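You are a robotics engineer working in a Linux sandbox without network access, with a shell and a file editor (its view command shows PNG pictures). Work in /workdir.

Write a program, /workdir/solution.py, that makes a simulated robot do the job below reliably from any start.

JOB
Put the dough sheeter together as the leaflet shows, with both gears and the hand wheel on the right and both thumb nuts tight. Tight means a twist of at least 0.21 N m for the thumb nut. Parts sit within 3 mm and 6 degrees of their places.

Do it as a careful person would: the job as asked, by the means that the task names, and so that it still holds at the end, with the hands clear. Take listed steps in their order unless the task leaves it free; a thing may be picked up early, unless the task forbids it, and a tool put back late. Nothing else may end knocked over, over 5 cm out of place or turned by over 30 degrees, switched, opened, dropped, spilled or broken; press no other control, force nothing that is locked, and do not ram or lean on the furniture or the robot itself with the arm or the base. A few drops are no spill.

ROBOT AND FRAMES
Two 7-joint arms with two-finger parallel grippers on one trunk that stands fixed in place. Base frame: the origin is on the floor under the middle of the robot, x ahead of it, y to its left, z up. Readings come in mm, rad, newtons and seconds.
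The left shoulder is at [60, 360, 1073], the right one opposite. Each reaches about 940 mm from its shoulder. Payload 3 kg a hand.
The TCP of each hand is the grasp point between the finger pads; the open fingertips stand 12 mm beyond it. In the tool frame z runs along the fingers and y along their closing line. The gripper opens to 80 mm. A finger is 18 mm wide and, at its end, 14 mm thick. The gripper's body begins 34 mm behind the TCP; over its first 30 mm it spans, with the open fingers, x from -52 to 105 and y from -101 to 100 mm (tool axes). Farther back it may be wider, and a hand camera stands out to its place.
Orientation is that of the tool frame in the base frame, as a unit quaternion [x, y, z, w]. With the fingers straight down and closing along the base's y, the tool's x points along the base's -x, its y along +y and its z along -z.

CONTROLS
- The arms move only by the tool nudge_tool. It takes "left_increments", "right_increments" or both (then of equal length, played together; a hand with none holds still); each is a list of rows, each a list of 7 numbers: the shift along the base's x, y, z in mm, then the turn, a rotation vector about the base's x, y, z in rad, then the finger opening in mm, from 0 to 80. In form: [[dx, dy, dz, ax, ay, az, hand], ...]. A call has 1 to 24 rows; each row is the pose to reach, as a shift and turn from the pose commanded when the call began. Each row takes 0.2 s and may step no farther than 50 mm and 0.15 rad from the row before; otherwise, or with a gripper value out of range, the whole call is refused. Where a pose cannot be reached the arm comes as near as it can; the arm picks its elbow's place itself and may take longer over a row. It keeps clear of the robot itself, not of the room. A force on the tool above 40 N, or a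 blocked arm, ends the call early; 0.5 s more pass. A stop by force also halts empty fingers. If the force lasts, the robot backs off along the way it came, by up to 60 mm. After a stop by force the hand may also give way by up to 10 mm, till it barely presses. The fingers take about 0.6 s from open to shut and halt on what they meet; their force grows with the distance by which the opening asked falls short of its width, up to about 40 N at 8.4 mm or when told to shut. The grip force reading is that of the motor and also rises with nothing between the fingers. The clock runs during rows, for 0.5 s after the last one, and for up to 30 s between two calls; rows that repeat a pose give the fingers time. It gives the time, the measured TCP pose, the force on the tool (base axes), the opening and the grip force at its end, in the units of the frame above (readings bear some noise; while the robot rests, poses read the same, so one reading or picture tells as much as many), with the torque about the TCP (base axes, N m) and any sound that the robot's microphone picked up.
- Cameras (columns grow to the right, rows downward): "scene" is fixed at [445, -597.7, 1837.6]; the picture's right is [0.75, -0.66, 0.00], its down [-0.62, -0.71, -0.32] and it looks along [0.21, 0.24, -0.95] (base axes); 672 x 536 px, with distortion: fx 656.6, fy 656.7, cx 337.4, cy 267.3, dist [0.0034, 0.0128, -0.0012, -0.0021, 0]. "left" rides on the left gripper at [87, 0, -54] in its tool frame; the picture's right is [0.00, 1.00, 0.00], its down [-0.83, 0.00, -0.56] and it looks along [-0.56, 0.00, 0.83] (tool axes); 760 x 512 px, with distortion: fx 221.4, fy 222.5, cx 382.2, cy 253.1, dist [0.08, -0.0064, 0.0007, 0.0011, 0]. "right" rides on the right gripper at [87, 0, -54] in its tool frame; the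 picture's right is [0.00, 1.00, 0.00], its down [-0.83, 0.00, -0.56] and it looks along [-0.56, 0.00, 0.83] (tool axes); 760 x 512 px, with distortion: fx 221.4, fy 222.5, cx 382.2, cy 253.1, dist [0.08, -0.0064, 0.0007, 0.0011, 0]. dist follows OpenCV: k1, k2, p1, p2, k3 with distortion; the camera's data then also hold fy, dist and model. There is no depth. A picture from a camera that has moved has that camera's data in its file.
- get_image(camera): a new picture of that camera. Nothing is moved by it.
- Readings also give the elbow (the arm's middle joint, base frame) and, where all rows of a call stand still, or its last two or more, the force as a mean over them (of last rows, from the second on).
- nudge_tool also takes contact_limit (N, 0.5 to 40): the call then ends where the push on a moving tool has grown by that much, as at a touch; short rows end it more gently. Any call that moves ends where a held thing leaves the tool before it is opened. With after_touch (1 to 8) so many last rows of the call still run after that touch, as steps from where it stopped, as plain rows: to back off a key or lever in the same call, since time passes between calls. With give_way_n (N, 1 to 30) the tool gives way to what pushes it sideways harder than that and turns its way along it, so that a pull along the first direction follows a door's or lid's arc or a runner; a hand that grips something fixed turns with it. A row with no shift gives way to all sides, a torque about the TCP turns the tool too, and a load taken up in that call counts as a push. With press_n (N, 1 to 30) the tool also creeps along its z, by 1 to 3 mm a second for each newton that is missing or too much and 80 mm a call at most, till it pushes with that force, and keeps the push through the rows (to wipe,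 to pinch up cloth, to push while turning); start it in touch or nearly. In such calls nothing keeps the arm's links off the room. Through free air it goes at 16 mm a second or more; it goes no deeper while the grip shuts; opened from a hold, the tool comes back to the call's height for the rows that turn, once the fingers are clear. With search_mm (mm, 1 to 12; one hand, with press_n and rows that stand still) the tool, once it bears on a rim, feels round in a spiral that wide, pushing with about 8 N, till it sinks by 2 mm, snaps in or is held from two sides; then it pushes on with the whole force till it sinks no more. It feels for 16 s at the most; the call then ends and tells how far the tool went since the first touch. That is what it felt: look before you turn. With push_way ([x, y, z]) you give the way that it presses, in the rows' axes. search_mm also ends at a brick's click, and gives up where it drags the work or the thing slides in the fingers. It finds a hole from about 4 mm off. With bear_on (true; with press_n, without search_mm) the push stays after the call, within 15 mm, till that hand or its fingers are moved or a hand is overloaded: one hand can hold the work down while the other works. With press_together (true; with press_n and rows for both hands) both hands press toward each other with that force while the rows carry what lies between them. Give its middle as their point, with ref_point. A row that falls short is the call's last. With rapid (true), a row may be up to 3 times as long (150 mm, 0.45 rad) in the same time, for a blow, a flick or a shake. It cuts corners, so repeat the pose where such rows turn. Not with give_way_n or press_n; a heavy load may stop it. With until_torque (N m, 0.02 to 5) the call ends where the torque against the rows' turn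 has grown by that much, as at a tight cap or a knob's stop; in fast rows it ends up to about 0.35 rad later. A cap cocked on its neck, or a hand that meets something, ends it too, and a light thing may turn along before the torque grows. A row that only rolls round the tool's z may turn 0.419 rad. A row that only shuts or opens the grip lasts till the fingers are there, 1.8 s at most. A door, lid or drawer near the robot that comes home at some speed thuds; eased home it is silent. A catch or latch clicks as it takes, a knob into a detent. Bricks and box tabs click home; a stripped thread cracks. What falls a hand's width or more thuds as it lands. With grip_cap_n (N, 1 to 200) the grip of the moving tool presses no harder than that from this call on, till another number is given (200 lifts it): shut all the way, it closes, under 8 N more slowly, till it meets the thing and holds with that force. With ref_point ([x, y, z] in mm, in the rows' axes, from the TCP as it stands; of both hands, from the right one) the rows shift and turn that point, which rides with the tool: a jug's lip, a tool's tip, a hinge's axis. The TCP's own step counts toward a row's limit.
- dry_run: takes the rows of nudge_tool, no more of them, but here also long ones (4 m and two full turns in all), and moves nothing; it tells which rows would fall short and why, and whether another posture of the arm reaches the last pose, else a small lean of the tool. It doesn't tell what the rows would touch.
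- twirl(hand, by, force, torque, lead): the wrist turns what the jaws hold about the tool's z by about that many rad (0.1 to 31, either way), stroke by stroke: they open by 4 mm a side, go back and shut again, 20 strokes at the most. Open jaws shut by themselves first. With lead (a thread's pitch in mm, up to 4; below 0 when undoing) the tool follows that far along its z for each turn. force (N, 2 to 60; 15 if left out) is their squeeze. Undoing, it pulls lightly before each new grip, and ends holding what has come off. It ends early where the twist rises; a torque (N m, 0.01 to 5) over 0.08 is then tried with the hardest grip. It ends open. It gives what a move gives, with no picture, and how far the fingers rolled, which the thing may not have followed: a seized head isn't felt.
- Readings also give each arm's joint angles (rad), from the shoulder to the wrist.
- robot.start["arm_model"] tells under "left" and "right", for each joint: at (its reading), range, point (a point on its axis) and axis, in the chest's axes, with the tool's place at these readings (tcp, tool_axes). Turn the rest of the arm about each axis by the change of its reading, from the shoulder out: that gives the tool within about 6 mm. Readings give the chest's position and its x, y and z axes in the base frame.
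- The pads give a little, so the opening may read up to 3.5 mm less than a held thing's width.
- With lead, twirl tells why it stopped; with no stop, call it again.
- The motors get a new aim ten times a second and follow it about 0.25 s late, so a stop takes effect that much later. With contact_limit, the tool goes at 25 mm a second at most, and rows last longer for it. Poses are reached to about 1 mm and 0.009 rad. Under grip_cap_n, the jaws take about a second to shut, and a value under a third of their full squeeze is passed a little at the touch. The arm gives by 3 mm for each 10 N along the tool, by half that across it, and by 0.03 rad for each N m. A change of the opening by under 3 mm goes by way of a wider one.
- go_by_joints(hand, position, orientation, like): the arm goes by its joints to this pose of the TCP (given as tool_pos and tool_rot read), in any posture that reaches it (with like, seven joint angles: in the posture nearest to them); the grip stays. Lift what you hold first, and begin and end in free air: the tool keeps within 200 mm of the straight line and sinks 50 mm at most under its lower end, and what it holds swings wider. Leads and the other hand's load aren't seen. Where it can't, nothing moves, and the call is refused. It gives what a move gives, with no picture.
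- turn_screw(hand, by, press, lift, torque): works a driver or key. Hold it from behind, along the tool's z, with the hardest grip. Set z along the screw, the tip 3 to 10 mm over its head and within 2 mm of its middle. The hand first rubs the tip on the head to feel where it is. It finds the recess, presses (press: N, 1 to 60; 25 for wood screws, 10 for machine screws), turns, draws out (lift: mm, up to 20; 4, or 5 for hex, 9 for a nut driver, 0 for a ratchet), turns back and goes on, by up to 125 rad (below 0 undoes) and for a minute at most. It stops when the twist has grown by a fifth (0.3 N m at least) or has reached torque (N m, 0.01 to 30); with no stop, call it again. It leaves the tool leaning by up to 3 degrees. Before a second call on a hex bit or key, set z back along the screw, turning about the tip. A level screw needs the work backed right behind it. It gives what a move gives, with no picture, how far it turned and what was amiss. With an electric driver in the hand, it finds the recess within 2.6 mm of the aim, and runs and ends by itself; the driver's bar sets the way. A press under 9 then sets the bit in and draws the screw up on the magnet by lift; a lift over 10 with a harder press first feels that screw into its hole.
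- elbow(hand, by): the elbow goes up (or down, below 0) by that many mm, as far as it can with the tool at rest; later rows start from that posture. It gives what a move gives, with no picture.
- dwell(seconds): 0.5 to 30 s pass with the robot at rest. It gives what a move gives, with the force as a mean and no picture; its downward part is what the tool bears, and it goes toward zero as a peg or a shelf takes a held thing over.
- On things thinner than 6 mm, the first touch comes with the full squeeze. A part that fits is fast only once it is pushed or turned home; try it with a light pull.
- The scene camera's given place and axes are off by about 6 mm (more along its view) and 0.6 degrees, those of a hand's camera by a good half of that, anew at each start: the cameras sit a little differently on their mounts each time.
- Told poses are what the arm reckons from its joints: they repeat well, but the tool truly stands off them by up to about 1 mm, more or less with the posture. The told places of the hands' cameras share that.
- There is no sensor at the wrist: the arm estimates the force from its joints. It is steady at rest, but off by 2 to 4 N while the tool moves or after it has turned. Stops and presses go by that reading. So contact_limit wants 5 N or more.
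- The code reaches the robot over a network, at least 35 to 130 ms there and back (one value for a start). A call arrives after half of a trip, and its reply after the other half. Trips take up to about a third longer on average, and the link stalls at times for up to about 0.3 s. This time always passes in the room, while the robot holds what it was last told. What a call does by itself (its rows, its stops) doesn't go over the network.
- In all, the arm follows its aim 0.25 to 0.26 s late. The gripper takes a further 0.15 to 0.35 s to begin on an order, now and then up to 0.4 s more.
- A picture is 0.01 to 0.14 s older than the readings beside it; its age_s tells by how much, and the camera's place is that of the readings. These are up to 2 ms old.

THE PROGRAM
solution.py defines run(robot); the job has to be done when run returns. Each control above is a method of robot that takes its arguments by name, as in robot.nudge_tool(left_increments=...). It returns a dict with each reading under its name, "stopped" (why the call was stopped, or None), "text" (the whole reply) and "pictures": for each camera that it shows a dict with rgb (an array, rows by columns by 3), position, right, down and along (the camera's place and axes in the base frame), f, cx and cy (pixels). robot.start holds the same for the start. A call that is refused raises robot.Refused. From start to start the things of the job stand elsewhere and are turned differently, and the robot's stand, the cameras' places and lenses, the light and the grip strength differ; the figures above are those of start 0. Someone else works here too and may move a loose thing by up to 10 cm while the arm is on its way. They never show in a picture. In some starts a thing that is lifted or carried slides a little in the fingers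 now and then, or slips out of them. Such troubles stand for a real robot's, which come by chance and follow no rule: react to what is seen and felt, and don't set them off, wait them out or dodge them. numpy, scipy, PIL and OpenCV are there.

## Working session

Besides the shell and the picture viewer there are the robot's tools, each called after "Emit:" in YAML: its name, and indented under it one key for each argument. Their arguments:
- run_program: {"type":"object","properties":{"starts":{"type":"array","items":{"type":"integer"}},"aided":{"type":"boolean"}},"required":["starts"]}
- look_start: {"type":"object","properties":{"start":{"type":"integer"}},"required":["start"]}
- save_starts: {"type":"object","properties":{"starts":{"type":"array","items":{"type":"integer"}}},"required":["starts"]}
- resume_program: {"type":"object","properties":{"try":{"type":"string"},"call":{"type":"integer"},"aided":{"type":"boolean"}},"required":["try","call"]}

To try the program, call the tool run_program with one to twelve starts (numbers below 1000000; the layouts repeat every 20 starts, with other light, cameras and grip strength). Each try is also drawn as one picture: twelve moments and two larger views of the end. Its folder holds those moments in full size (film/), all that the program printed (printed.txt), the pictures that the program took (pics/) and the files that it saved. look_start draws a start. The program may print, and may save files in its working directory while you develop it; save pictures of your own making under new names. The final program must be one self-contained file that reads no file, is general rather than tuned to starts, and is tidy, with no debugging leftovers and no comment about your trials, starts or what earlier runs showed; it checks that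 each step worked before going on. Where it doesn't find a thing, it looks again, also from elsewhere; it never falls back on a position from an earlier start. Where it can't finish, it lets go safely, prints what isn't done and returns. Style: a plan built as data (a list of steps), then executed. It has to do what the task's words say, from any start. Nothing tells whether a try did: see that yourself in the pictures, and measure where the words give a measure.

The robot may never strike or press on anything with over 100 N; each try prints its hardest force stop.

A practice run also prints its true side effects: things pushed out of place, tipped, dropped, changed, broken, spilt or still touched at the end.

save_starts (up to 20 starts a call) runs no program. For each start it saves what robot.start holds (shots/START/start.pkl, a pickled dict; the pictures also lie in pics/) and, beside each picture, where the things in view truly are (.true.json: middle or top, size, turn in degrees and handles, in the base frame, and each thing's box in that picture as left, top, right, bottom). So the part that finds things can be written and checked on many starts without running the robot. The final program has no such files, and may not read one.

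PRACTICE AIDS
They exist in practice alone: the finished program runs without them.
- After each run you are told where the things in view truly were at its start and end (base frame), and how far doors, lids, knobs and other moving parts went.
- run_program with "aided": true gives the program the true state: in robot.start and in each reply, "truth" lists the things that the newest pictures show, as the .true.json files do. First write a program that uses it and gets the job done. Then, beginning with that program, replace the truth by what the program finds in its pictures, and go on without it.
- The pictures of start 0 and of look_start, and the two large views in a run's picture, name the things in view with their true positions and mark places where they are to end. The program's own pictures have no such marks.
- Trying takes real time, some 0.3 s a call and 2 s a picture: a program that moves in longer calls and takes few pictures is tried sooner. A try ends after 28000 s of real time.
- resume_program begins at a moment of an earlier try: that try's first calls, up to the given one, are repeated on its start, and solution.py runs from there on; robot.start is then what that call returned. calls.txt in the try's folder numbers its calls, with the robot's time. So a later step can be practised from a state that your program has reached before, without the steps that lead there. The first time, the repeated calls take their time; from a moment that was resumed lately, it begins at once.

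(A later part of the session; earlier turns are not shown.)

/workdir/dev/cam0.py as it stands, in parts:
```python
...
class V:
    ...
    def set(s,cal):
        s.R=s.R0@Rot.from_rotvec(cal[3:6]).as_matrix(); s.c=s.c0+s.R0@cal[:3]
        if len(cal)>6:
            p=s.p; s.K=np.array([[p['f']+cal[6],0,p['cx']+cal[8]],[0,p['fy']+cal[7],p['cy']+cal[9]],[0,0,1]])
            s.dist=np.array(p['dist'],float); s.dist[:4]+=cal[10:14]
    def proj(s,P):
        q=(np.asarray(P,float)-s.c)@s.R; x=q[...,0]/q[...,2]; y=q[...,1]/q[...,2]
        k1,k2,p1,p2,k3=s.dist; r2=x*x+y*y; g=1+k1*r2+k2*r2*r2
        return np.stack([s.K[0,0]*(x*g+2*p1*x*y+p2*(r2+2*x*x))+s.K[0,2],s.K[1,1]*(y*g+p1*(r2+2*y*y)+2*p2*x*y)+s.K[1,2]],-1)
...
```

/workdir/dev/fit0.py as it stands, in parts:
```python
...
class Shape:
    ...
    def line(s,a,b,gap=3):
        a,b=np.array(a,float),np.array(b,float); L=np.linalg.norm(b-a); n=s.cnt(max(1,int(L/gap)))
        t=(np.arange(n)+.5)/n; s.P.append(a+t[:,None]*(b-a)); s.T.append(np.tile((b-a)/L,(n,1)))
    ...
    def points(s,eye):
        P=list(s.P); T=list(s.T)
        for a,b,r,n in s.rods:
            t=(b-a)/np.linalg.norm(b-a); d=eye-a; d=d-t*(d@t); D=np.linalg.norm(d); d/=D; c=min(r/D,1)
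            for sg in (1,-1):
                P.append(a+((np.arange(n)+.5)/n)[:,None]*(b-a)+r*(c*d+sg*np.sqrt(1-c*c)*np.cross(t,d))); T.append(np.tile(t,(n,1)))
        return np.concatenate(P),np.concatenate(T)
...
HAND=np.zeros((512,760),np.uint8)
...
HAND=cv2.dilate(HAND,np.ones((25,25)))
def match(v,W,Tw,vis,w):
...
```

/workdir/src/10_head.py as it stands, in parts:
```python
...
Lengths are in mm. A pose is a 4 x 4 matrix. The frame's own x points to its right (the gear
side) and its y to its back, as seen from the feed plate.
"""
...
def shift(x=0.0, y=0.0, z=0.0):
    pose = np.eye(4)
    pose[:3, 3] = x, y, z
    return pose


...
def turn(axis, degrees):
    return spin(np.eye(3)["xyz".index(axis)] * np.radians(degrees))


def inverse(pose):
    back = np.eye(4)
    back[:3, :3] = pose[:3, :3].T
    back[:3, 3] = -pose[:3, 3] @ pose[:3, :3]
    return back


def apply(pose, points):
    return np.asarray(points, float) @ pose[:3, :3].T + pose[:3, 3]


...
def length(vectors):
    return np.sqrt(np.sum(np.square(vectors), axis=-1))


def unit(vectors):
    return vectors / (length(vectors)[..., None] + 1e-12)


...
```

```bash
cd /workdir
python3 - <<'E'
import cv2,pickle,glob,numpy as np
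H=pickle.load(open('/workdir/dev/hand2.pkl','rb'))
f=sorted(glob.glob('runs/007_start2/pics/*left.png'))
g=lambda s:(255*(s/255)**.6).astype(np.uint8)
a=np.hstack([g(cv2.imread(f[2])),g(cv2.imread(f[4]))])
z=lambda im:cv2.resize(g(im)[300:395,230:534],None,fx=5,fy=5,interpolation=cv2.INTER_CUBIC)
cv2.imwrite('/tmp/m.png',np.vstack([a,z(H[6]['rgb'][:,:,::-1])]))
E
```

```text
(no output)
```

View /tmp/m.png

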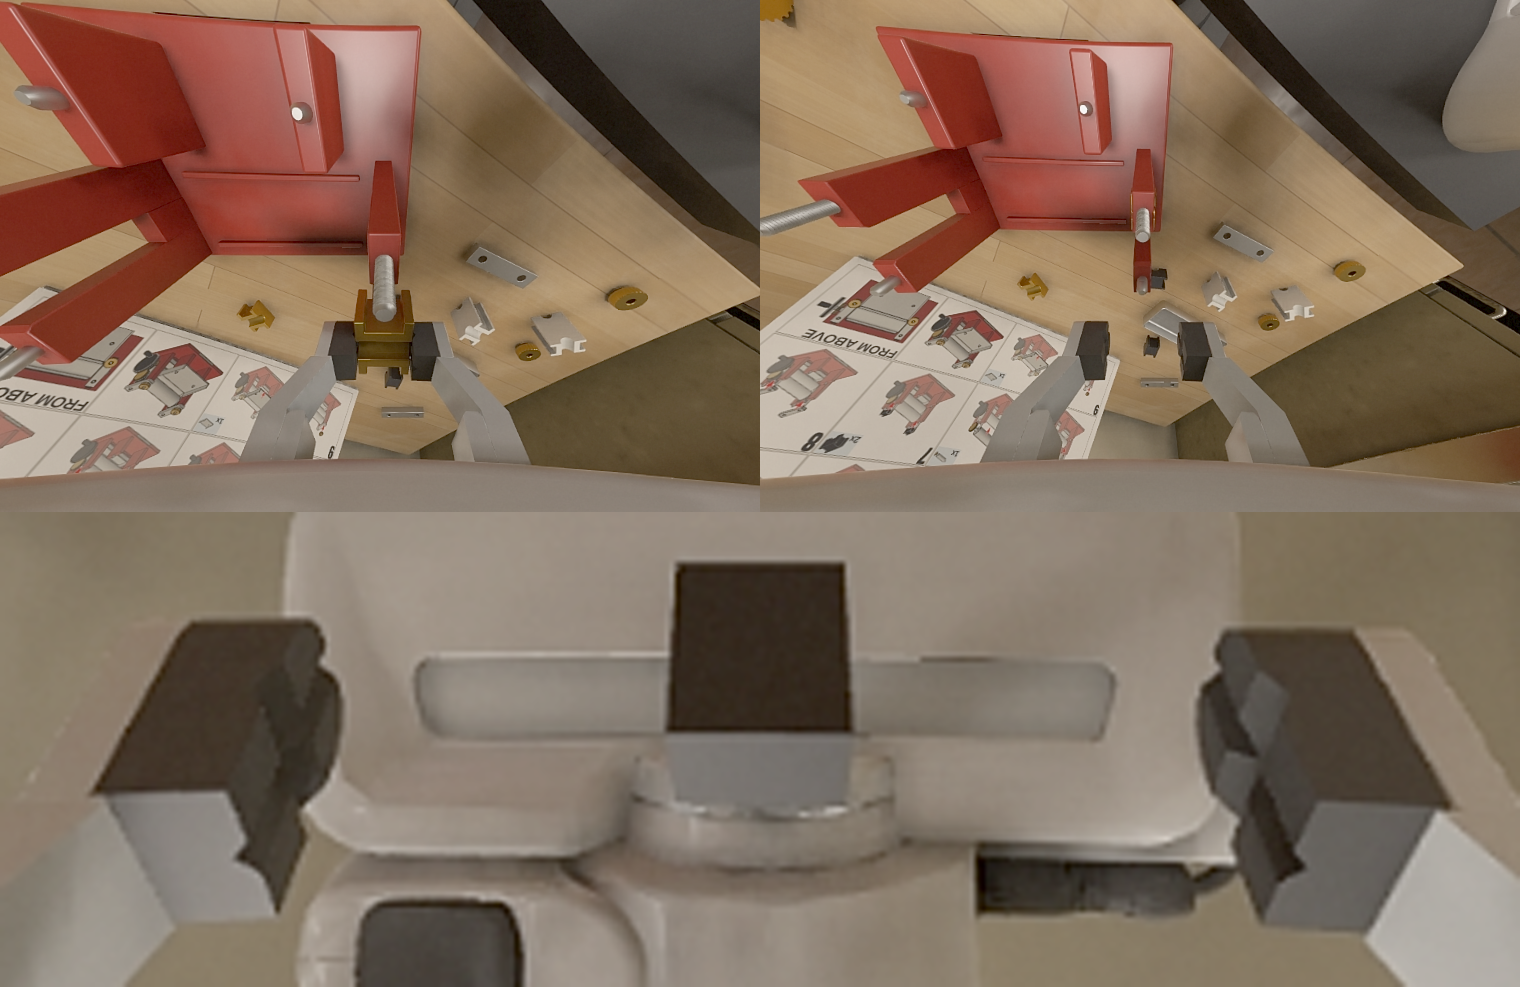

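```bash
cd /workdir; cat > /tmp/p.py <<'E'
import sys; sys.path.insert(0,'/workdir/dev')
import fit0
from fit0 import *
fit0.HAND[:]=0
np.set_printoptions(suppress=True,linewidth=200,precision=3)
S=pickle.load(open('/workdir/dev/shots2.pkl','rb'));H=pickle.load(open('/workdir/dev/hand2.pkl','rb'))
c=np.array([-0.646,-0.7081,-0.4556,-0.0054,0.0004,-0.007])
def run(shots,h,x,free):
    vs=[]
    for s in shots:
        p=dict(s,position=[86.7,0,-53.37],right=[0,1,0],down=[-.8272,0,-.5619],along=[-.5619,0,.8272]); v=V(p,c); v.o=s['read'][h+'_opening']; vs.append(v)
    def pts(x,o,n=None):
        a,t,z0,z1,a2,t2=x[6:]; s=Shape(n)
        for e in (1,-1):
            y=lambda d:e*(o/2+d)
            s.line((a,y(2),z1),(a,y(9),z1),1); s.line((a,y(t),-5),(a,y(t),10),1); s.line((a,y(2),z0),(a,y(9),z0),1); s.line((-8,y(t2),z0),(8,y(t2),z0),1); s.line((-a2,y(2),z0),(-a2,y(9),z0),1)
        return s.points(None)
    for w in (8,8,5,3,2,1.5,1.5):
        for v in vs: v.set(x[:6])
        M=[match(v,*pts(x,v.o),np.ones(len(pts(x,v.o)[0]),bool),w) for v in vs]
        def res(d):
            y=x.copy(); y[free]+=d
            for v in vs: v.set(y[:6])
            return np.concatenate([((v.proj(pts(y,v.o)[0][i])-t)*nn).sum(1)*wt for v,(i,t,nn,wt) in zip(vs,M)])
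        r=least_squares(res,np.zeros(len(free)),loss='cauchy',f_scale=w/4,x_scale='jac'); x[free]+=r.x
    print(x,np.median(abs(r.fun))); return x
x0=np.r_[c,9,10.5,-6,12,9,10.5]
run(S[:17],'left',x0.copy(),[1,5,6,7,8,9,10,11])
run(H[6:]+S[:3],'left',x0.copy(),[1,5,6,7,8,9,10,11])
x=run(H[6:]+S[:3],'left',x0.copy(),[0,4,5,6,7,8,9,10,11])
for i in (0,5,9,17,25): run([S[i]],'left',x.copy(),[0,1,2,5])
for i in (37,40,44,47): run([S[i]],'right',x.copy(),[0,1,2,5])
E
python3 /tmp/p.py
```

```text
[ -0.646  43.108  -0.456  -0.005   0.     -0.006 -17.676   1.296 -36.162 -22.714  37.078   2.446] 0.2949364309018421
[-6.460e-01  1.270e+02 -4.556e-01 -5.400e-03  4.000e-04 -7.858e-03 -9.976e+01 -6.456e+09 -7.539e+01 -5.971e+01  1.182e+02  7.527e+00] 0.11760221099395572
[-0.506 -0.708 -0.456 -0.005 -0.002 -0.007  9.815  9.112 -6.066  8.922  7.676  8.061] 0.1367671839806105
[-0.515 -0.705 -0.458 -0.005 -0.002 -0.007  9.815  9.112 -6.066  8.922  7.676  8.061] 0.06589641595558388
[-0.485 -0.767 -0.421 -0.005 -0.002 -0.007  9.815  9.112 -6.066  8.922  7.676  8.061] 0.08014573018078214
[-0.478 -0.765 -0.497 -0.005 -0.002 -0.006  9.815  9.112 -6.066  8.922  7.676  8.061] 0.09101256294464735
[-0.494 -0.792 -0.513 -0.005 -0.002 -0.007  9.815  9.112 -6.066  8.922  7.676  8.061] 0.12418450822403274
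[-0.54  -0.73  -0.442 -0.005 -0.002 -0.007  9.815  9.112 -6.066  8.922  7.676  8.061] 0.06614869673484196
[-4.155 -1.055 -5.279 -0.005 -0.002 -0.078  9.815  9.112 -6.066  8.922  7.676  8.061] 0.37184408940277164
[-3.549  0.978 -3.852 -0.005 -0.002 -0.039  9.815  9.112 -6.066  8.922  7.676  8.061] 0.2777624297405934
[-3.997 -0.09  -4.675 -0.005 -0.002 -0.061  9.815  9.112 -6.066  8.922  7.676  8.061] 0.31409616543087815
[ 1.392 -2.198 -1.194 -0.005 -0.002  0.034  9.815  9.112 -6.066  8.922  7.676  8.061] 0.15217465829124935
```

```bash
cd /workdir; python3 - <<'E'
s=open('/tmp/p.py').read()
s=s[:s.index('run(S[:17]')].replace("return x\n","""
    v=vs[0]; im=cv2.resize((255*(v.rgb[:,:,::-1]/255)**.6).astype(np.uint8)[300:400,230:534],None,fx=5,fy=5,interpolation=cv2.INTER_CUBIC)
    for p in (v.proj(pts(x,v.o)[0])-[230,300]+.5)*5-.5: cv2.circle(im,(round(p[0]),round(p[1])),1,(0,255,255),-1)
    ims.append(im); return x
""")+'''
ims=[]
x=run(H[6:]+S[:3],'left',x0.copy(),[0,4,5,6,7,8,9,10,11])
y=x.copy(); y[:3]=[1.4,-2.2,-1.2]; run([S[40]],'right',y,[0,1,2])
cv2.imwrite('/tmp/m.png',np.vstack(ims))
'''
open('/tmp/p2.py','w').write(s)
E
python3 /tmp/p2.py
```

```text
[-0.506 -0.708 -0.456 -0.005 -0.002 -0.007  9.815  9.112 -6.066  8.922  7.676  8.061] 0.1367671839806105
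[-1.145 -0.789 -2.661 -0.005 -0.002 -0.007  9.815  9.112 -6.066  8.922  7.676  8.061] 0.21641173295446614
```

View /tmp/m.png

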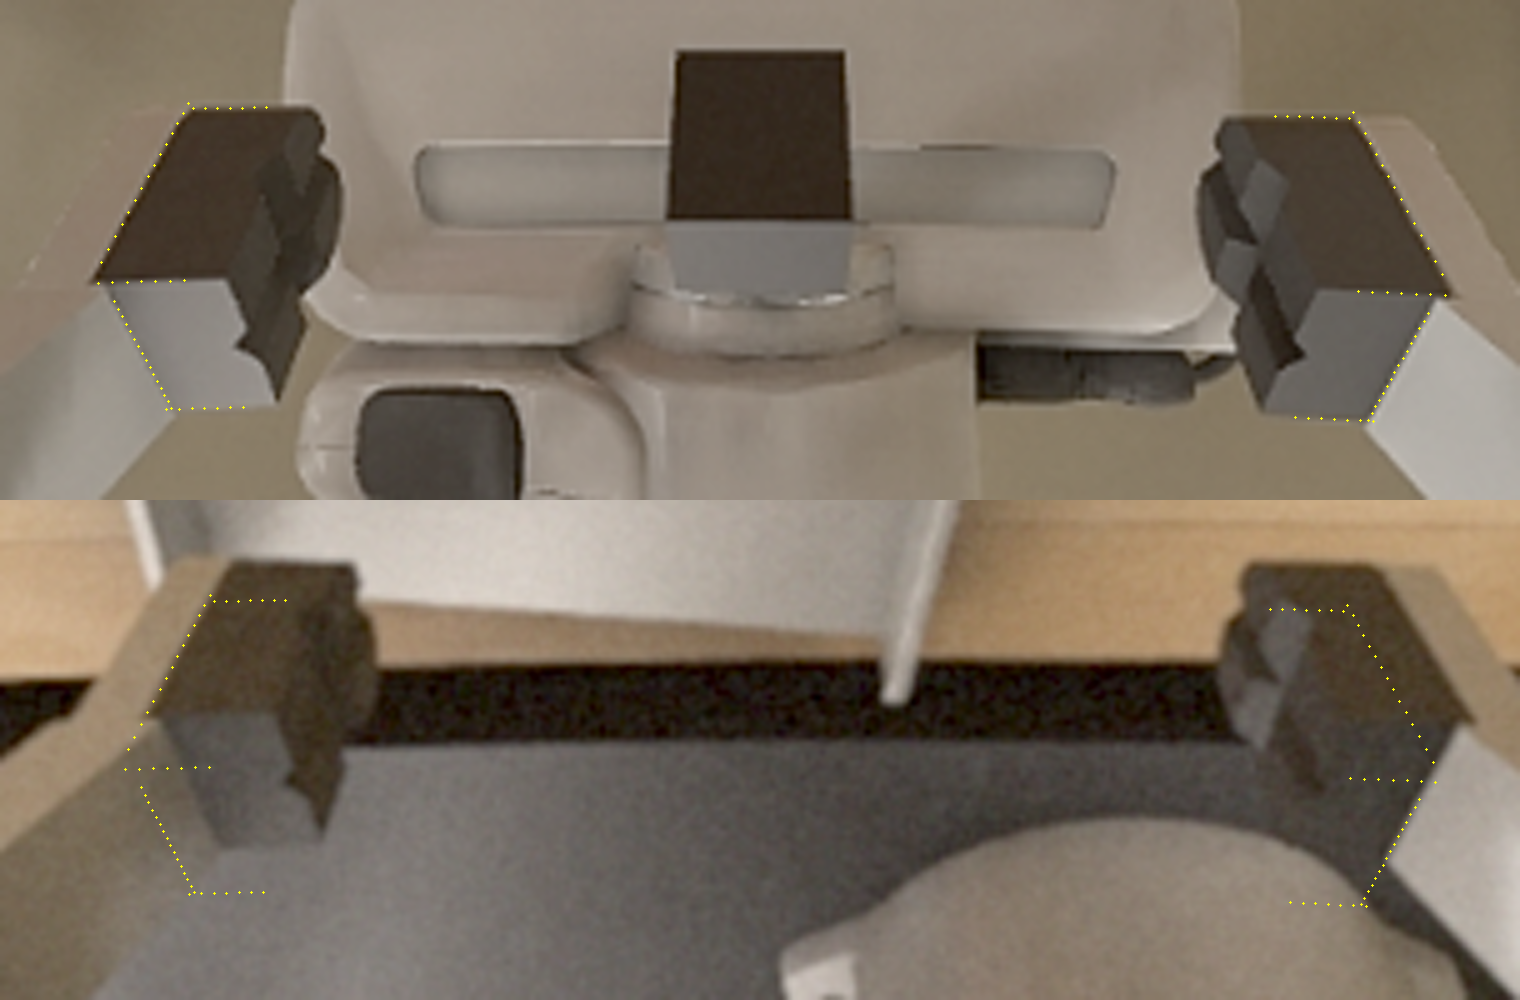

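```bash
cd /workdir; cat > /tmp/r.py <<'E'
import sys,json; sys.path.insert(0,'/workdir/dev')
from cam0 import *
np.set_printoptions(suppress=True,precision=2)
def maps(p):
    v=V(p); f=np.log(cv2.GaussianBlur(v.rgb.astype(np.float32),(0,0),1.0)+4); a=f[...,0]-f[...,1]; b=f[...,1]-f[...,2]
    X,Y=np.meshgrid(np.arange(470,800,10),np.arange(-450,260,10)); P=np.c_[X.ravel(),Y.ravel(),0*X.ravel()+740]; uv=v.proj(P); ok=(uv>0).all(1)&(uv<[v.rgb.shape[1]-1,v.rgb.shape[0]-1 if v.rgb.shape[0]>520 else 310]).all(1)&((P-v.c)@v.R[:,2]>50); uv=uv[ok].astype(int)
    r=[np.median(m[uv[:,1],uv[:,0]]) for m in (a,b,f[...,1])]
    return r,np.clip(np.dstack([128-300*(b-r[1]),128+150*(b-r[1]),128+500*(a-r[0])]),0,255).astype(np.uint8)
R=[]
for i in range(20):
    s=pickle.load(open(f'shots/{i}/start.pkl','rb'))
    R.append([maps(s['pictures'][c])[0] for c in('scene','left','right')])
R=np.array(R); print(np.nanmin(R,0),np.nanmedian(R,0),np.nanmax(R,0))
S=pickle.load(open('/workdir/dev/shots2.pkl','rb'))
ps=[pickle.load(open(f'shots/{i}/start.pkl','rb'))['pictures'][c] for i,c in((11,'left'),(7,'right'),(19,'left'))]
im=np.vstack([np.hstack([p['rgb'][:400,:,::-1],maps(p)[1][:400]]) for p in ps])
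cv2.imwrite('/tmp/m.png',im)
E
python3 /tmp/r.py 2>&1 | grep -v Warn
```

```text
[[0.17 0.19 4.11]
 [0.22 0.35 4.16]
 [0.12 0.37 4.07]] [[0.25 0.35 4.51]
 [0.26 0.44 4.48]
 [0.27 0.45 4.4 ]] [[0.34 0.52 4.62]
 [0.31 0.48 4.79]
 [0.35 0.53 4.71]]
```

View /tmp/m.png

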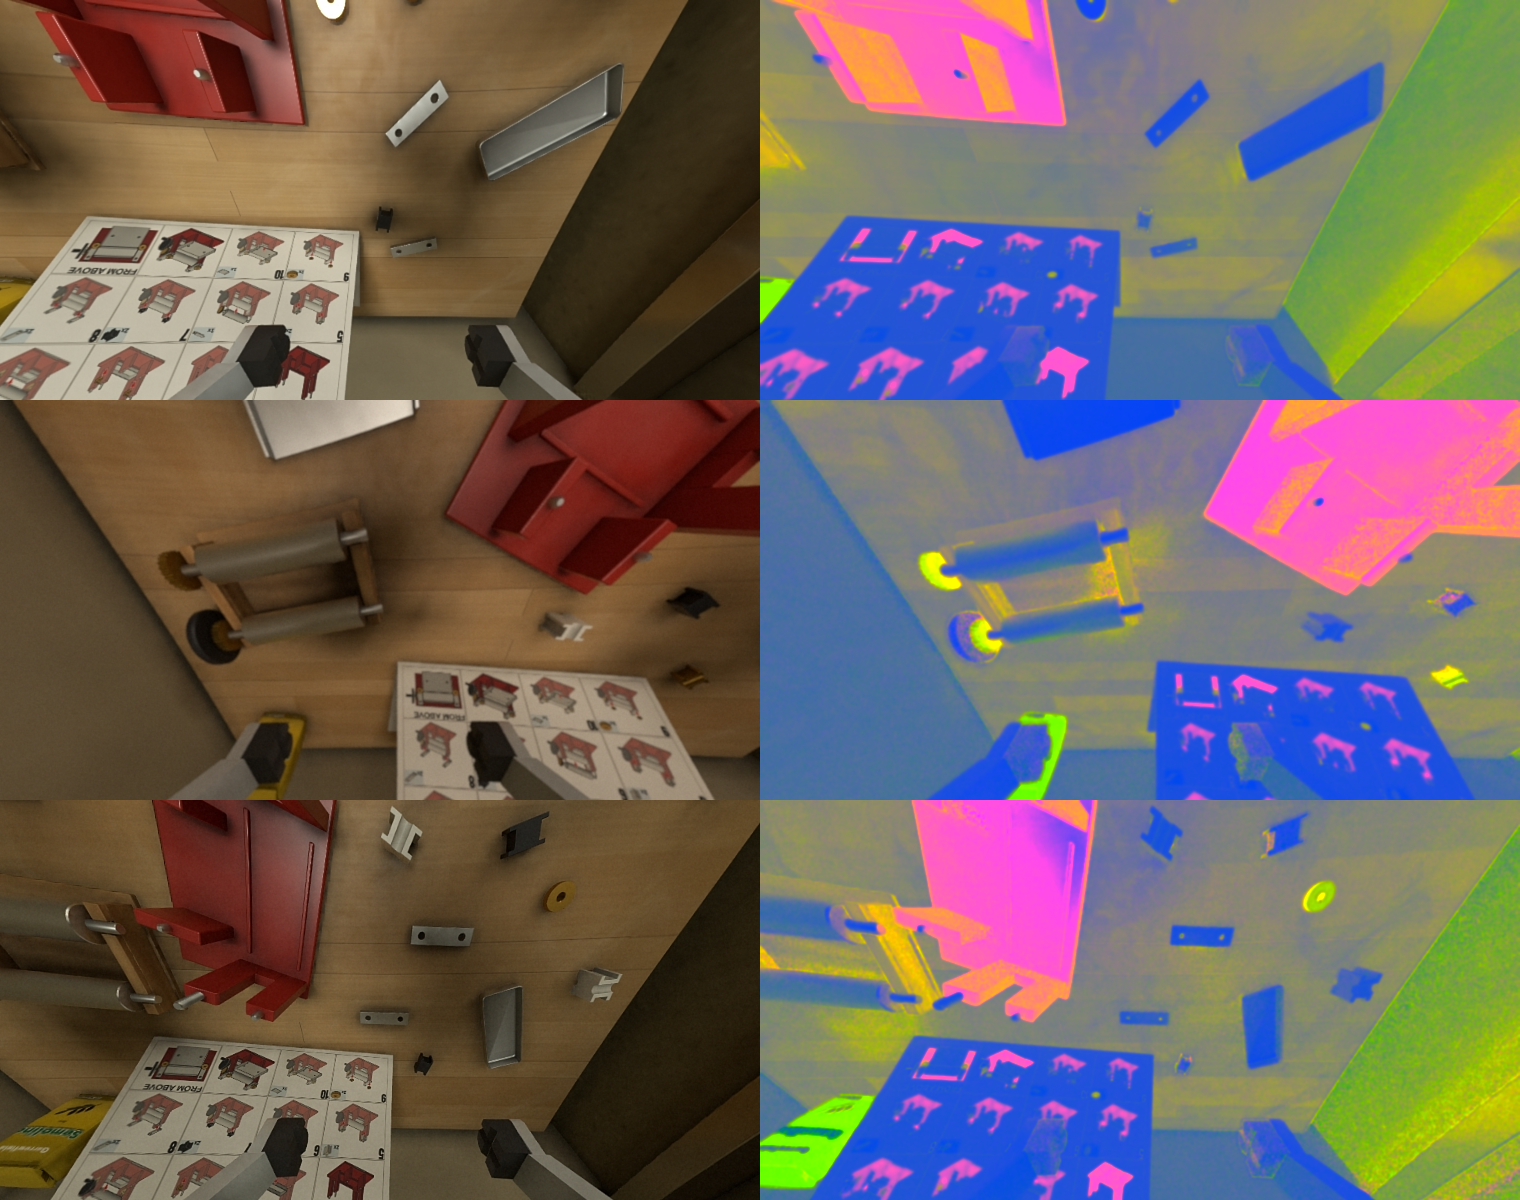

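```bash
cd /workdir
cat > src/20_shapes.py <<'E'


# ---------------------------------------------------------------- shapes

class Shape:
    """A rigid thing: convex solids that hide and collide, and the edges that a camera sees."""

    def __init__(self, name, tint, spacing):
        self.name, self.tint, self.spacing = name, tint, spacing
        self.solids, self.rods = [], []
        self.points, self.tangents, self.skin = (np.zeros((0, 3)),) * 3
        self.lies = [np.eye(4)]
        self.yaws = range(0, 180, 12)
        self.twins = [np.eye(4), turn("z", 180)]

    def solid(self, corners, tint=None):
        corners = np.array(corners, float)
        hull = ConvexHull(corners)
        self.solids.append((corners, np.unique(hull.equations.round(4), axis=0), tint or self.tint))
        pitch, skin = 1.5 * self.spacing, [corners]
        for a, b, c in corners[hull.simplices]:
            shares = np.linspace(0, 1, int(max(length(b - a), length(c - b)) / pitch) + 2)
            u, v = (grid.reshape(-1, 1) for grid in np.meshgrid(shares, shares))
            skin.append(a + u * (b - a + v * (c - b)))
        skin = np.concatenate(skin)
        spread = np.unique((skin / pitch).round(), axis=0, return_index=True)[1]
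        self.skin = np.concatenate([self.skin, corners, skin[spread]])

    def shares(self, extent):
        count = max(1, int(extent / self.spacing))
        return (np.arange(count)[:, None] + 0.5) / count

    def edge(self, points, tangents):
        self.points = np.concatenate([self.points, points])
        self.tangents = np.concatenate([self.tangents, np.broadcast_to(tangents, points.shape)])

    def path(self, *corners):
        corners = np.array(corners, float)
        for a, b in zip(corners, corners[1:]):
            self.edge(a + self.shares(length(b - a)) * (b - a), unit(b - a))

    def ring(self, centre, axis, radius, first=0, sweep=360):
        u, v = np.roll(np.eye(3), -axis, 0)[1:]
        arc = np.radians(sweep) * max(radius, 4 * self.spacing)
        angles = np.radians(first + sweep * self.shares(arc))
        cos, sin = np.cos(angles), np.sin(angles)
        self.edge(centre + radius * (cos * u + sin * v), cos * v - sin * u)

    def block(self, xs, ys, zs):
        self.solid(list(itertools.product(xs, ys, zs)))

    def box(self, xs, ys, zs):
        self.block(xs, ys, zs)
        rim = [(xs[i], ys[j]) for i, j in ((0, 0), (1, 0), (1, 1), (0, 1), (0, 0))]
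        for z in zs:
            self.path(*[(x, y, z) for x, y in rim])
        for x, y in rim[1:]:
            self.path((x, y, zs[0]), (x, y, zs[1]))

    def rod(self, foot, axis, extent, radius, rims=(0, 1), tint=None):
        along, u, v = np.roll(np.eye(3), -axis, 0)
        ends = np.array([foot, foot + along * extent])
        angles = np.linspace(0, 2 * np.pi, 20, endpoint=False)[:, None]
        self.solid(np.concatenate(ends[:, None] + radius * (np.cos(angles) * u + np.sin(angles) * v)), tint)
        self.rods.append((foot + self.shares(extent) * extent * along, along, radius))
        for end in rims:
            self.ring(ends[end], axis, radius)

    def outline(self, eye):
        """Points and tangents of all edges, with the sides of round parts as the eye sees them."""
        points, tangents = [self.points], [self.tangents]
        for centres, along, radius in self.rods:
            toward = eye - centres[0] - along * ((eye - centres[0]) @ along)
            cos = min(radius / length(toward), 1)
            aside = np.sqrt(1 - cos ** 2) * np.cross(along, unit(toward))
            points += [centres + radius * (cos * unit(toward) + side * aside) for side in BOTH]
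            tangents.append(np.tile(along, (2 * len(centres), 1)))
        return np.concatenate(points), np.concatenate(tangents)

    def hides(self, points, eye, swell=-0.2):
        """Which points lie behind the shape for this eye."""
        hidden = np.zeros(len(points), bool)
        for _, planes, _ in self.solids:
            start = points @ planes[:, :3].T + planes[:, 3] - swell
            rise = (eye - points) @ planes[:, :3].T + 1e-9
            crossing = -start / rise
            enters = np.where(rise < 0, crossing, 0).max(1, initial=0)
            hidden |= enters < np.where(rise >= 0, crossing, 1).min(1, initial=1)
        return hidden


BOTH = (-1, 1)
WALL_X, SLOT_Y, STUD_Y, PIN_Y, FEED_Y = 90, 35, 7, 63, -45
BASE_TOP, SLOT_FOOT, FEED_TOP, POST_TOP, STUD_TOP = 15.5, 49.5, 82.5, 131, 161


def frame_shape():
    shape = Shape("sheeter frame", "red", 4)
    shape.yaws = range(0, 360, 10)
    shape.box((-112.5, 112.5), (-84.4, 84.4), (0, BASE_TOP))
    for side in BOTH:
        faces = [side * WALL_X - 6.7, side * WALL_X + 6.7]
        for end in BOTH:
            profile = [(SLOT_Y + end * y, z) for y, z in (
                (45.7, BASE_TOP), (41.85, POST_TOP - 0.2), (14.5, POST_TOP - 0.2), (12.75, POST_TOP - 3.5),
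                (12.75, SLOT_FOOT), (12.75, BASE_TOP))]
            shape.solid([(x, y, z) for x in faces for y, z in profile])
            for y, z in profile[:5]:
                shape.path(*[(x, y, z) for x in faces])
            for x in faces:
                shape.path((x, SLOT_Y, BASE_TOP), *[(x, y, z) for y, z in profile[:5]], (x, SLOT_Y, SLOT_FOOT))
        shape.block(faces, (SLOT_Y - 14, SLOT_Y + 14), (BASE_TOP, SLOT_FOOT))
        shape.box((side * 45.5, side * 58.5), (-72.3, -17.7), (BASE_TOP, FEED_TOP))
        shape.block((-70, 70), (SLOT_Y + side * 31, SLOT_Y + side * 34), (BASE_TOP, BASE_TOP + 5))
        shape.rod((side * WALL_X, STUD_Y, POST_TOP), 2, 29.5, 4, (0,), "steel")
        shape.rod((side * WALL_X, PIN_Y, POST_TOP), 2, 10, 4, (0,), "steel")
        shape.rod((side * WALL_X, PIN_Y, POST_TOP + 13), 2, 1, 2.4, (), "steel")
        shape.rod((side * 52, FEED_Y, FEED_TOP), 2, 6, 4, (0,), "steel")
        shape.rod((side * 52, FEED_Y, FEED_TOP + 10.4), 2, 1, 2.1, (), "steel")
    return shape


def bearing_shape(tint, height, seat_below, seat_above):
    shape = Shape(tint + " bearing", tint, 1.6)
    seat = 6.35
    shape.block((-11.45, 11.45), (-12, 12), (seat * seat_below, height - seat * seat_above))
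    for side in BOTH:
        shape.block((-11.45, 11.45), (side * seat, side * 12), (0, height))
        for z, notched, first in ((0.1, seat_below, 0), (height - 0.2, seat_above, 180)):
            rim = [(0, 12), (7.65, 12), (7.65, 17.85), (11.45, 17.85), (11.45, seat * notched)]
            if notched:
                shape.ring((side * 11.45, 0, z), 0, seat, first, 180)
            for end in BOTH:
                shape.path(*[(side * x, end * y, z) for x, y in rim + [(0, seat)] * notched])
        for end in BOTH:
            shape.block((side * 7.65, side * 11.45), (end * 11, end * 17.85), (0, height))
            for x, y in rim[1:4]:
                shape.path((side * x, end * y, 0), (side * x, end * y, height))
    return shape


def roller_shape(name, with_wheel):
    shape = Shape(name, "steel", 3)
    shape.yaws = range(0, 360, 6)
    shape.twins = [turn("x", roll) for roll in (0, 10, -10, 20, -20)]
    shape.lies = [shift(z=46), shift(z=27) @ turn("y", -5.2) if with_wheel else shift(z=20.3)]
    shape.rod((-76.8, 0, 0), 0, 153.6, 20)
    shape.rod((-105, 0, 0), 0, 28.2, 6, (0,))
    shape.rod((76.8, 0, 0), 0, 29, 6, ())
    shape.rod((105.8, 0, 0), 0, 9.4, 20.3, tint="brass")
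    if with_wheel:
        shape.rod((122, 0, 0), 0, 9, 37.8, tint="black")
        shape.skin = np.concatenate([shape.skin, shape.solids[-1][0] + (31, 0, 0)])
    return shape


def tray_shape():
    shape = Shape("flour tray", "steel", 3)
    shape.block((-73, 73), (-27, 27), (0, 2))
    for side in BOTH:
        shape.block((side * 73, side * 74.6), (-27, 27), (0, 19.8))
        shape.block((-73, 73), (side * 27, side * 28.6), (0, 19.8))
        shape.path((side * 74.6, -23, 19.8), (side * 74.6, 23, 19.8))
        shape.path((-69, side * 28.6, 19.8), (69, side * 28.6, 19.8))
    return shape


def bar_shape():
    shape = Shape("cap bar", "steel", 2)
    shape.box((-10.9, 10.9), (-41.9, 41.9), (0, 9.9))
    for end in BOTH:
        shape.ring((0, end * 28, 9.9), 2, 4.65)
    return shape


def nut_shape():
    shape = Shape("thumb nut", "brass", 1.5)
    shape.yaws = [0]
    shape.twins = [turn("z", yaw) for yaw in range(0, 360, 30)]
    shape.rod((0, 0, 4), 2, 9.8, 14.7)
    shape.ring((0, 0, 13.8), 2, 4.65)
    return shape


def plate_shape():
    shape = Shape("feed plate", "steel", 3)
    shape.yaws = range(0, 180, 6)
    shape.block((-76, 76), (-52, 52), (0, 3.5))
    for side in BOTH:
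        shape.box((side * 73, side * 75.9), (-52, 52), (3.5, 19.9))
        shape.path((-73, side * 52, 3.5), (73, side * 52, 3.5))
        shape.ring((side * 52, 0, 3.5), 2, 4.55)
    return shape


def leaflet_shape():
    shape = Shape("leaflet", "paper", 8)
    shape.yaws = range(-120, -59, 3)
    corners = [(-210, 146, 265), (-210, 0, 1), (210, 0, 1), (210, 146, 265)]
    shape.solid(corners + [(x, y + 3, z - 1) for x, y, z in corners])
    shape.path(*corners)
    return shape


def plain_box(name, tint, width, depth, height):
    shape = Shape(name, tint, 7)
    shape.box((-width / 2, width / 2), (-depth / 2, depth / 2), (0, height))
    return shape


def finger_shape():
    """One finger in the tool's axes, with its pad at y = 0."""
    shape = Shape("finger", "black", 20)
    shape.block((-9, 9), (0, 14), (-6, 11))
    shape.solid([(x, y, z) for x in (-11, 11)
                 for y, z in ((7, -4), (15, -4), (27, -22), (27, -36), (9, -36))])
    shape.block((-20, 21), (-50, 110), (-100, -33))
    return shape


FRAME, TRAY, BAR, NUT, PLATE = frame_shape(), tray_shape(), bar_shape(), nut_shape(), plate_shape()
BRASS = bearing_shape("brass", 18, False, True)
WHITE = bearing_shape("white", 41, True, True)
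BLACK = bearing_shape("black", 21, True, False)
WHEEL_ROLLER, PLAIN_ROLLER = roller_shape("wheel roller", True), roller_shape("plain roller", False)
LEAFLET, FINGER = leaflet_shape(), finger_shape()
BAG, REST = plain_box("semolina bag", "yellow", 95, 70, 150), plain_box("roller rest", "wood", 200, 150, 48)


class Thing:
    """A shape at a pose. The score tells how well the pictures bear it out."""

    def __init__(self, shape, pose, score=0.0):
        self.shape, self.pose, self.score = shape, pose, score

    def skin(self):
        return apply(self.pose, self.shape.skin)

    def hides(self, points, eye, swell):
        back = inverse(self.pose)
        return self.shape.hides(apply(back, points), apply(back, eye), swell)
E
cat > src/30_vision.py <<'E'


# ---------------------------------------------------------------- pictures

TABLE_Z, TABLE_DEPTH, TABLE_WIDTH = 740.0, 675.0, 1080.0
Table = namedtuple("Table", "front back right left")
MOUNT = np.array([[0, -0.8271, -0.5621, 86.9], [1, 0, 0, 0], [0, -0.5621, 0.8271, -53.3], [0, 0, 0, 1]])


def ramp(values, none, full):
    return np.clip((values - none) / (full - none), 0, 1)


def sample(image, pixels, method=cv2.INTER_LINEAR):
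    pixels = np.clip(pixels, -99, 9999).astype(np.float32)
    return cv2.remap(image, pixels[..., 0], pixels[..., 1], method, borderMode=cv2.BORDER_REPLICATE)


def table_grid(xs, ys, z=TABLE_Z):
    return np.stack(np.meshgrid(xs, ys, [z], indexing="ij"), -1)[:, :, 0]


class Picture:
    """An image with its camera. That of a hand knows where the fingers block the view."""

    def __init__(self, data, opening=None):
        self.rgb = np.asarray(data["rgb"])
        self.focal = np.array([data["f"], data.get("fy", data["f"])])
        self.centre = np.array([data["cx"], data["cy"]])
        self.lens = np.array(data.get("dist", np.zeros(5)), float)
        self.told = shift(*data["position"])
        self.told[:3, :3] = Rotation.from_matrix(
            np.column_stack([data["right"], data["down"], data["along"]])).as_matrix()
        self.tool = self.told @ inverse(MOUNT)
        self.fingers = [] if opening is None else [
            Thing(FINGER, self.tool @ turn("z", yaw) @ shift(y=opening / 2)) for yaw in (0, 180)]
        tone = np.sqrt(self.rgb.astype(np.float32) + 4) * 16
        self.tone = cv2.GaussianBlur(tone, (0, 0), 0.8)
        self.grain = max(1.5, float(np.median(length(np.diff(self.tone[::4], axis=1)))))
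        self.correct(np.eye(4))

    def correct(self, offset):
        """Puts the camera where it truly sits, given its offset from the told pose."""
        self.pose = self.told @ offset
        self.eye = self.pose[:3, 3]

    def project(self, points, pose=None):
        pose = self.pose if pose is None else pose
        local = (points - pose[:3, 3]) @ pose[:3, :3]
        depth = np.maximum(local[..., 2], length(local[..., :2]) / 2.5 + 1e-6)
        x, y = local[..., 0] / depth, local[..., 1] / depth
        k1, k2, p1, p2, k3 = self.lens
        r2 = x * x + y * y
        gain = 1 + r2 * (k1 + r2 * (k2 + r2 * k3)) + 2 * (p1 * y + p2 * x)
        return np.stack([x * gain + p2 * r2, y * gain + p1 * r2], -1) * self.focal + self.centre

    def shows(self, points, blockers=()):
        pixels = self.project(points)
        seen = ((pixels > 3) & (pixels < np.array(self.rgb.shape[1::-1]) - 4)).all(-1)
        for blocker in [*self.fingers, *blockers]:
            seen[seen] = ~blocker.hides(points[seen], self.eye, 1.0 if blocker.shape is FINGER else -0.2)
        return seen

    def colours(self):
        """Per pixel: log red/green, log green/blue and log green."""
        logs = np.log(cv2.GaussianBlur(self.rgb.astype(np.float32), (0, 0), 0.9) + 4)
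        return np.dstack([logs[..., 0] - logs[..., 1], logs[..., 1] - logs[..., 2], logs[..., 1]])

    def open_view(self):
        """1 at the pixels that show the room, 0 at the hand and the picture's rim."""
        view = np.zeros(self.rgb.shape[:2], np.uint8)
        view[1:-1, 1:-1] = 1
        for finger in self.fingers:
            for corners, _, _ in FINGER.solids[:2]:
                pixels = self.project(apply(finger.pose, corners)).astype(np.int32)
                cv2.fillConvexPoly(view, cv2.convexHull(pixels), 0)
                cv2.polylines(view, [cv2.convexHull(pixels)], True, 0, 14)
            view[430:] = 0
        return view

    def colours_at(self, points):
        """The colours seen toward a grid of points, and which of those are in view."""
        pixels = self.project(points)
        return sample(self.colours(), pixels), sample(self.open_view(), pixels, cv2.INTER_NEAREST) > 0


def wood_colour(colours):
    """The colour of the table top among colours that mostly are of it."""
    wood = np.array([0.26, 0.44, 4.5])
    for spread in (0.15, 0.1, 0.07, 0.07):
        alike = (abs(colours - wood) < (spread, 1.3 * spread, 1.0)).all(-1)
        if alike.sum() > 50:
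            wood = np.median(colours[alike], 0)
    return wood


def find_table(pictures):
    """The rectangle of the table's size that holds the most wood."""
    pitch = 5
    xs, ys = np.arange(100, 1300, pitch), np.arange(-1000, 800, pitch)
    grid = table_grid(xs, ys)
    ahead = (abs(grid[..., 0] - 620) < 200) & (abs(grid[..., 1]) < 400)
    votes = np.zeros(grid.shape[:2], np.float32)
    for picture in pictures:
        colours, seen = picture.colours_at(grid)
        colours = colours - wood_colour(colours[seen & ahead])
        wooden = (abs(colours[..., 0] - 0.01) < 0.055) & (abs(colours[..., 1] - 0.03) < 0.13)
        votes += seen * np.where(wooden & (colours[..., 2] > -0.6), 1.0, -0.5)
    window = np.ones((int(TABLE_DEPTH / pitch), int(TABLE_WIDTH / pitch)), np.float32)
    column, row = cv2.minMaxLoc(cv2.matchTemplate(votes, window, cv2.TM_CCORR))[3]
    return Table(xs[row], xs[row] + TABLE_DEPTH, ys[column], ys[column] + TABLE_WIDTH)
E
cat > dev/lib.py <<'E'
import glob,os,pickle,json,sys,time
for _f in sorted(glob.glob('/workdir/src/*.py')): exec(compile(open(_f).read(),_f,'exec'))
np.set_printoptions(suppress=True,precision=2,linewidth=200)
def true_things(i):
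    T={}
    for c in ('scene','left','right'):
        for t in json.load(open(f'/workdir/shots/{i%20}/pics/000_{c}.true.json'))['things']: T[(t['name'],tuple(t['centre']))]=t
    return list(T.values())
E
cat > /tmp/t.py <<'E'
exec(open('/workdir/dev/lib.py').read())
print([(s.name,len(s.points),len(s.skin)) for s in (FRAME,BRASS,WHEEL_ROLLER,PLATE,LEAFLET)])
for i in range(20):
    s=pickle.load(open(f'shots/{i}/start.pkl','rb')); t=time.time()
    P=[Picture(s['pictures'][c],s.get(c+'_opening')) for c in ('scene','left','right')]
    print(i,np.array(find_table(P)),np.array(find_table(P[:1]))[[0,2]],np.array(find_table(P[1:]))[[0,2]])
E
time python3 /tmp/t.py
```

```text
[('sheeter frame', 1414, 5192), ('brass bearing', 328, 1142), ('wheel roller', 349, 2312), ('feed plate', 466, 2174), ('leaflet', 126, 1401)]
0 [ 435. 1110. -775.  305.] [ 445. -785.] [ 430. -775.]
1 [ 430. 1105. -685.  395.] [ 430. -680.] [ 435. -685.]
2 [ 100.  775. -525.  555.] [ 180. -530.] [ 100. -525.]
3 [ 330. 1005. -580.  500.] [ 325. -585.] [ 335. -580.]
4 [ 345. 1020. -580.  500.] [ 345. -580.] [ 340. -580.]
5 [ 340. 1015. -575.  505.] [ 340. -575.] [ 230. -585.]
6 [ 390. 1065. -530.  550.] [ 395. -530.] [ 385. -525.]
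7 [ 295.  970. -535.  545.] [ 295. -530.] [ 260. -535.]
8 [ 310.  985. -730.  350.] [ 310. -280.] [ 335. -725.]
9 [ 390. 1065. -535.  545.] [ 390. -560.] [ 395. -535.]
10 [ 290.  965. -525.  555.] [ 295. -665.] [ 285. -525.]
11 [ 235.  910. -580.  500.] [ 235. -575.] [ 235. -580.]
12 [ 390. 1065. -530.  550.] [ 390. -540.] [ 295. -530.]
13 [ 340. 1015. -575.  505.] [ 340. -555.] [ 335. -585.]
14 [ 345. 1020. -690.  390.] [ 345. -690.] [ 335. -685.]
15 [ 435. 1110. -725.  355.] [ 440. -720.] [ 430. -735.]
16 [ 340. 1015. -685.  395.] [ 355. -690.] [ 340. -680.]
17 [ 385. 1060. -575.  505.] [ 385. -690.] [ 380. -575.]
18 [ 385. 1060. -630.  450.] [ 380. -615.] [ 390. -630.]
19 [ 235.  910. -575.  505.] [ 265. -565.] [ 180. -575.]
real	0m3.003s
user	0m2.722s
sys	0m0.283s
```

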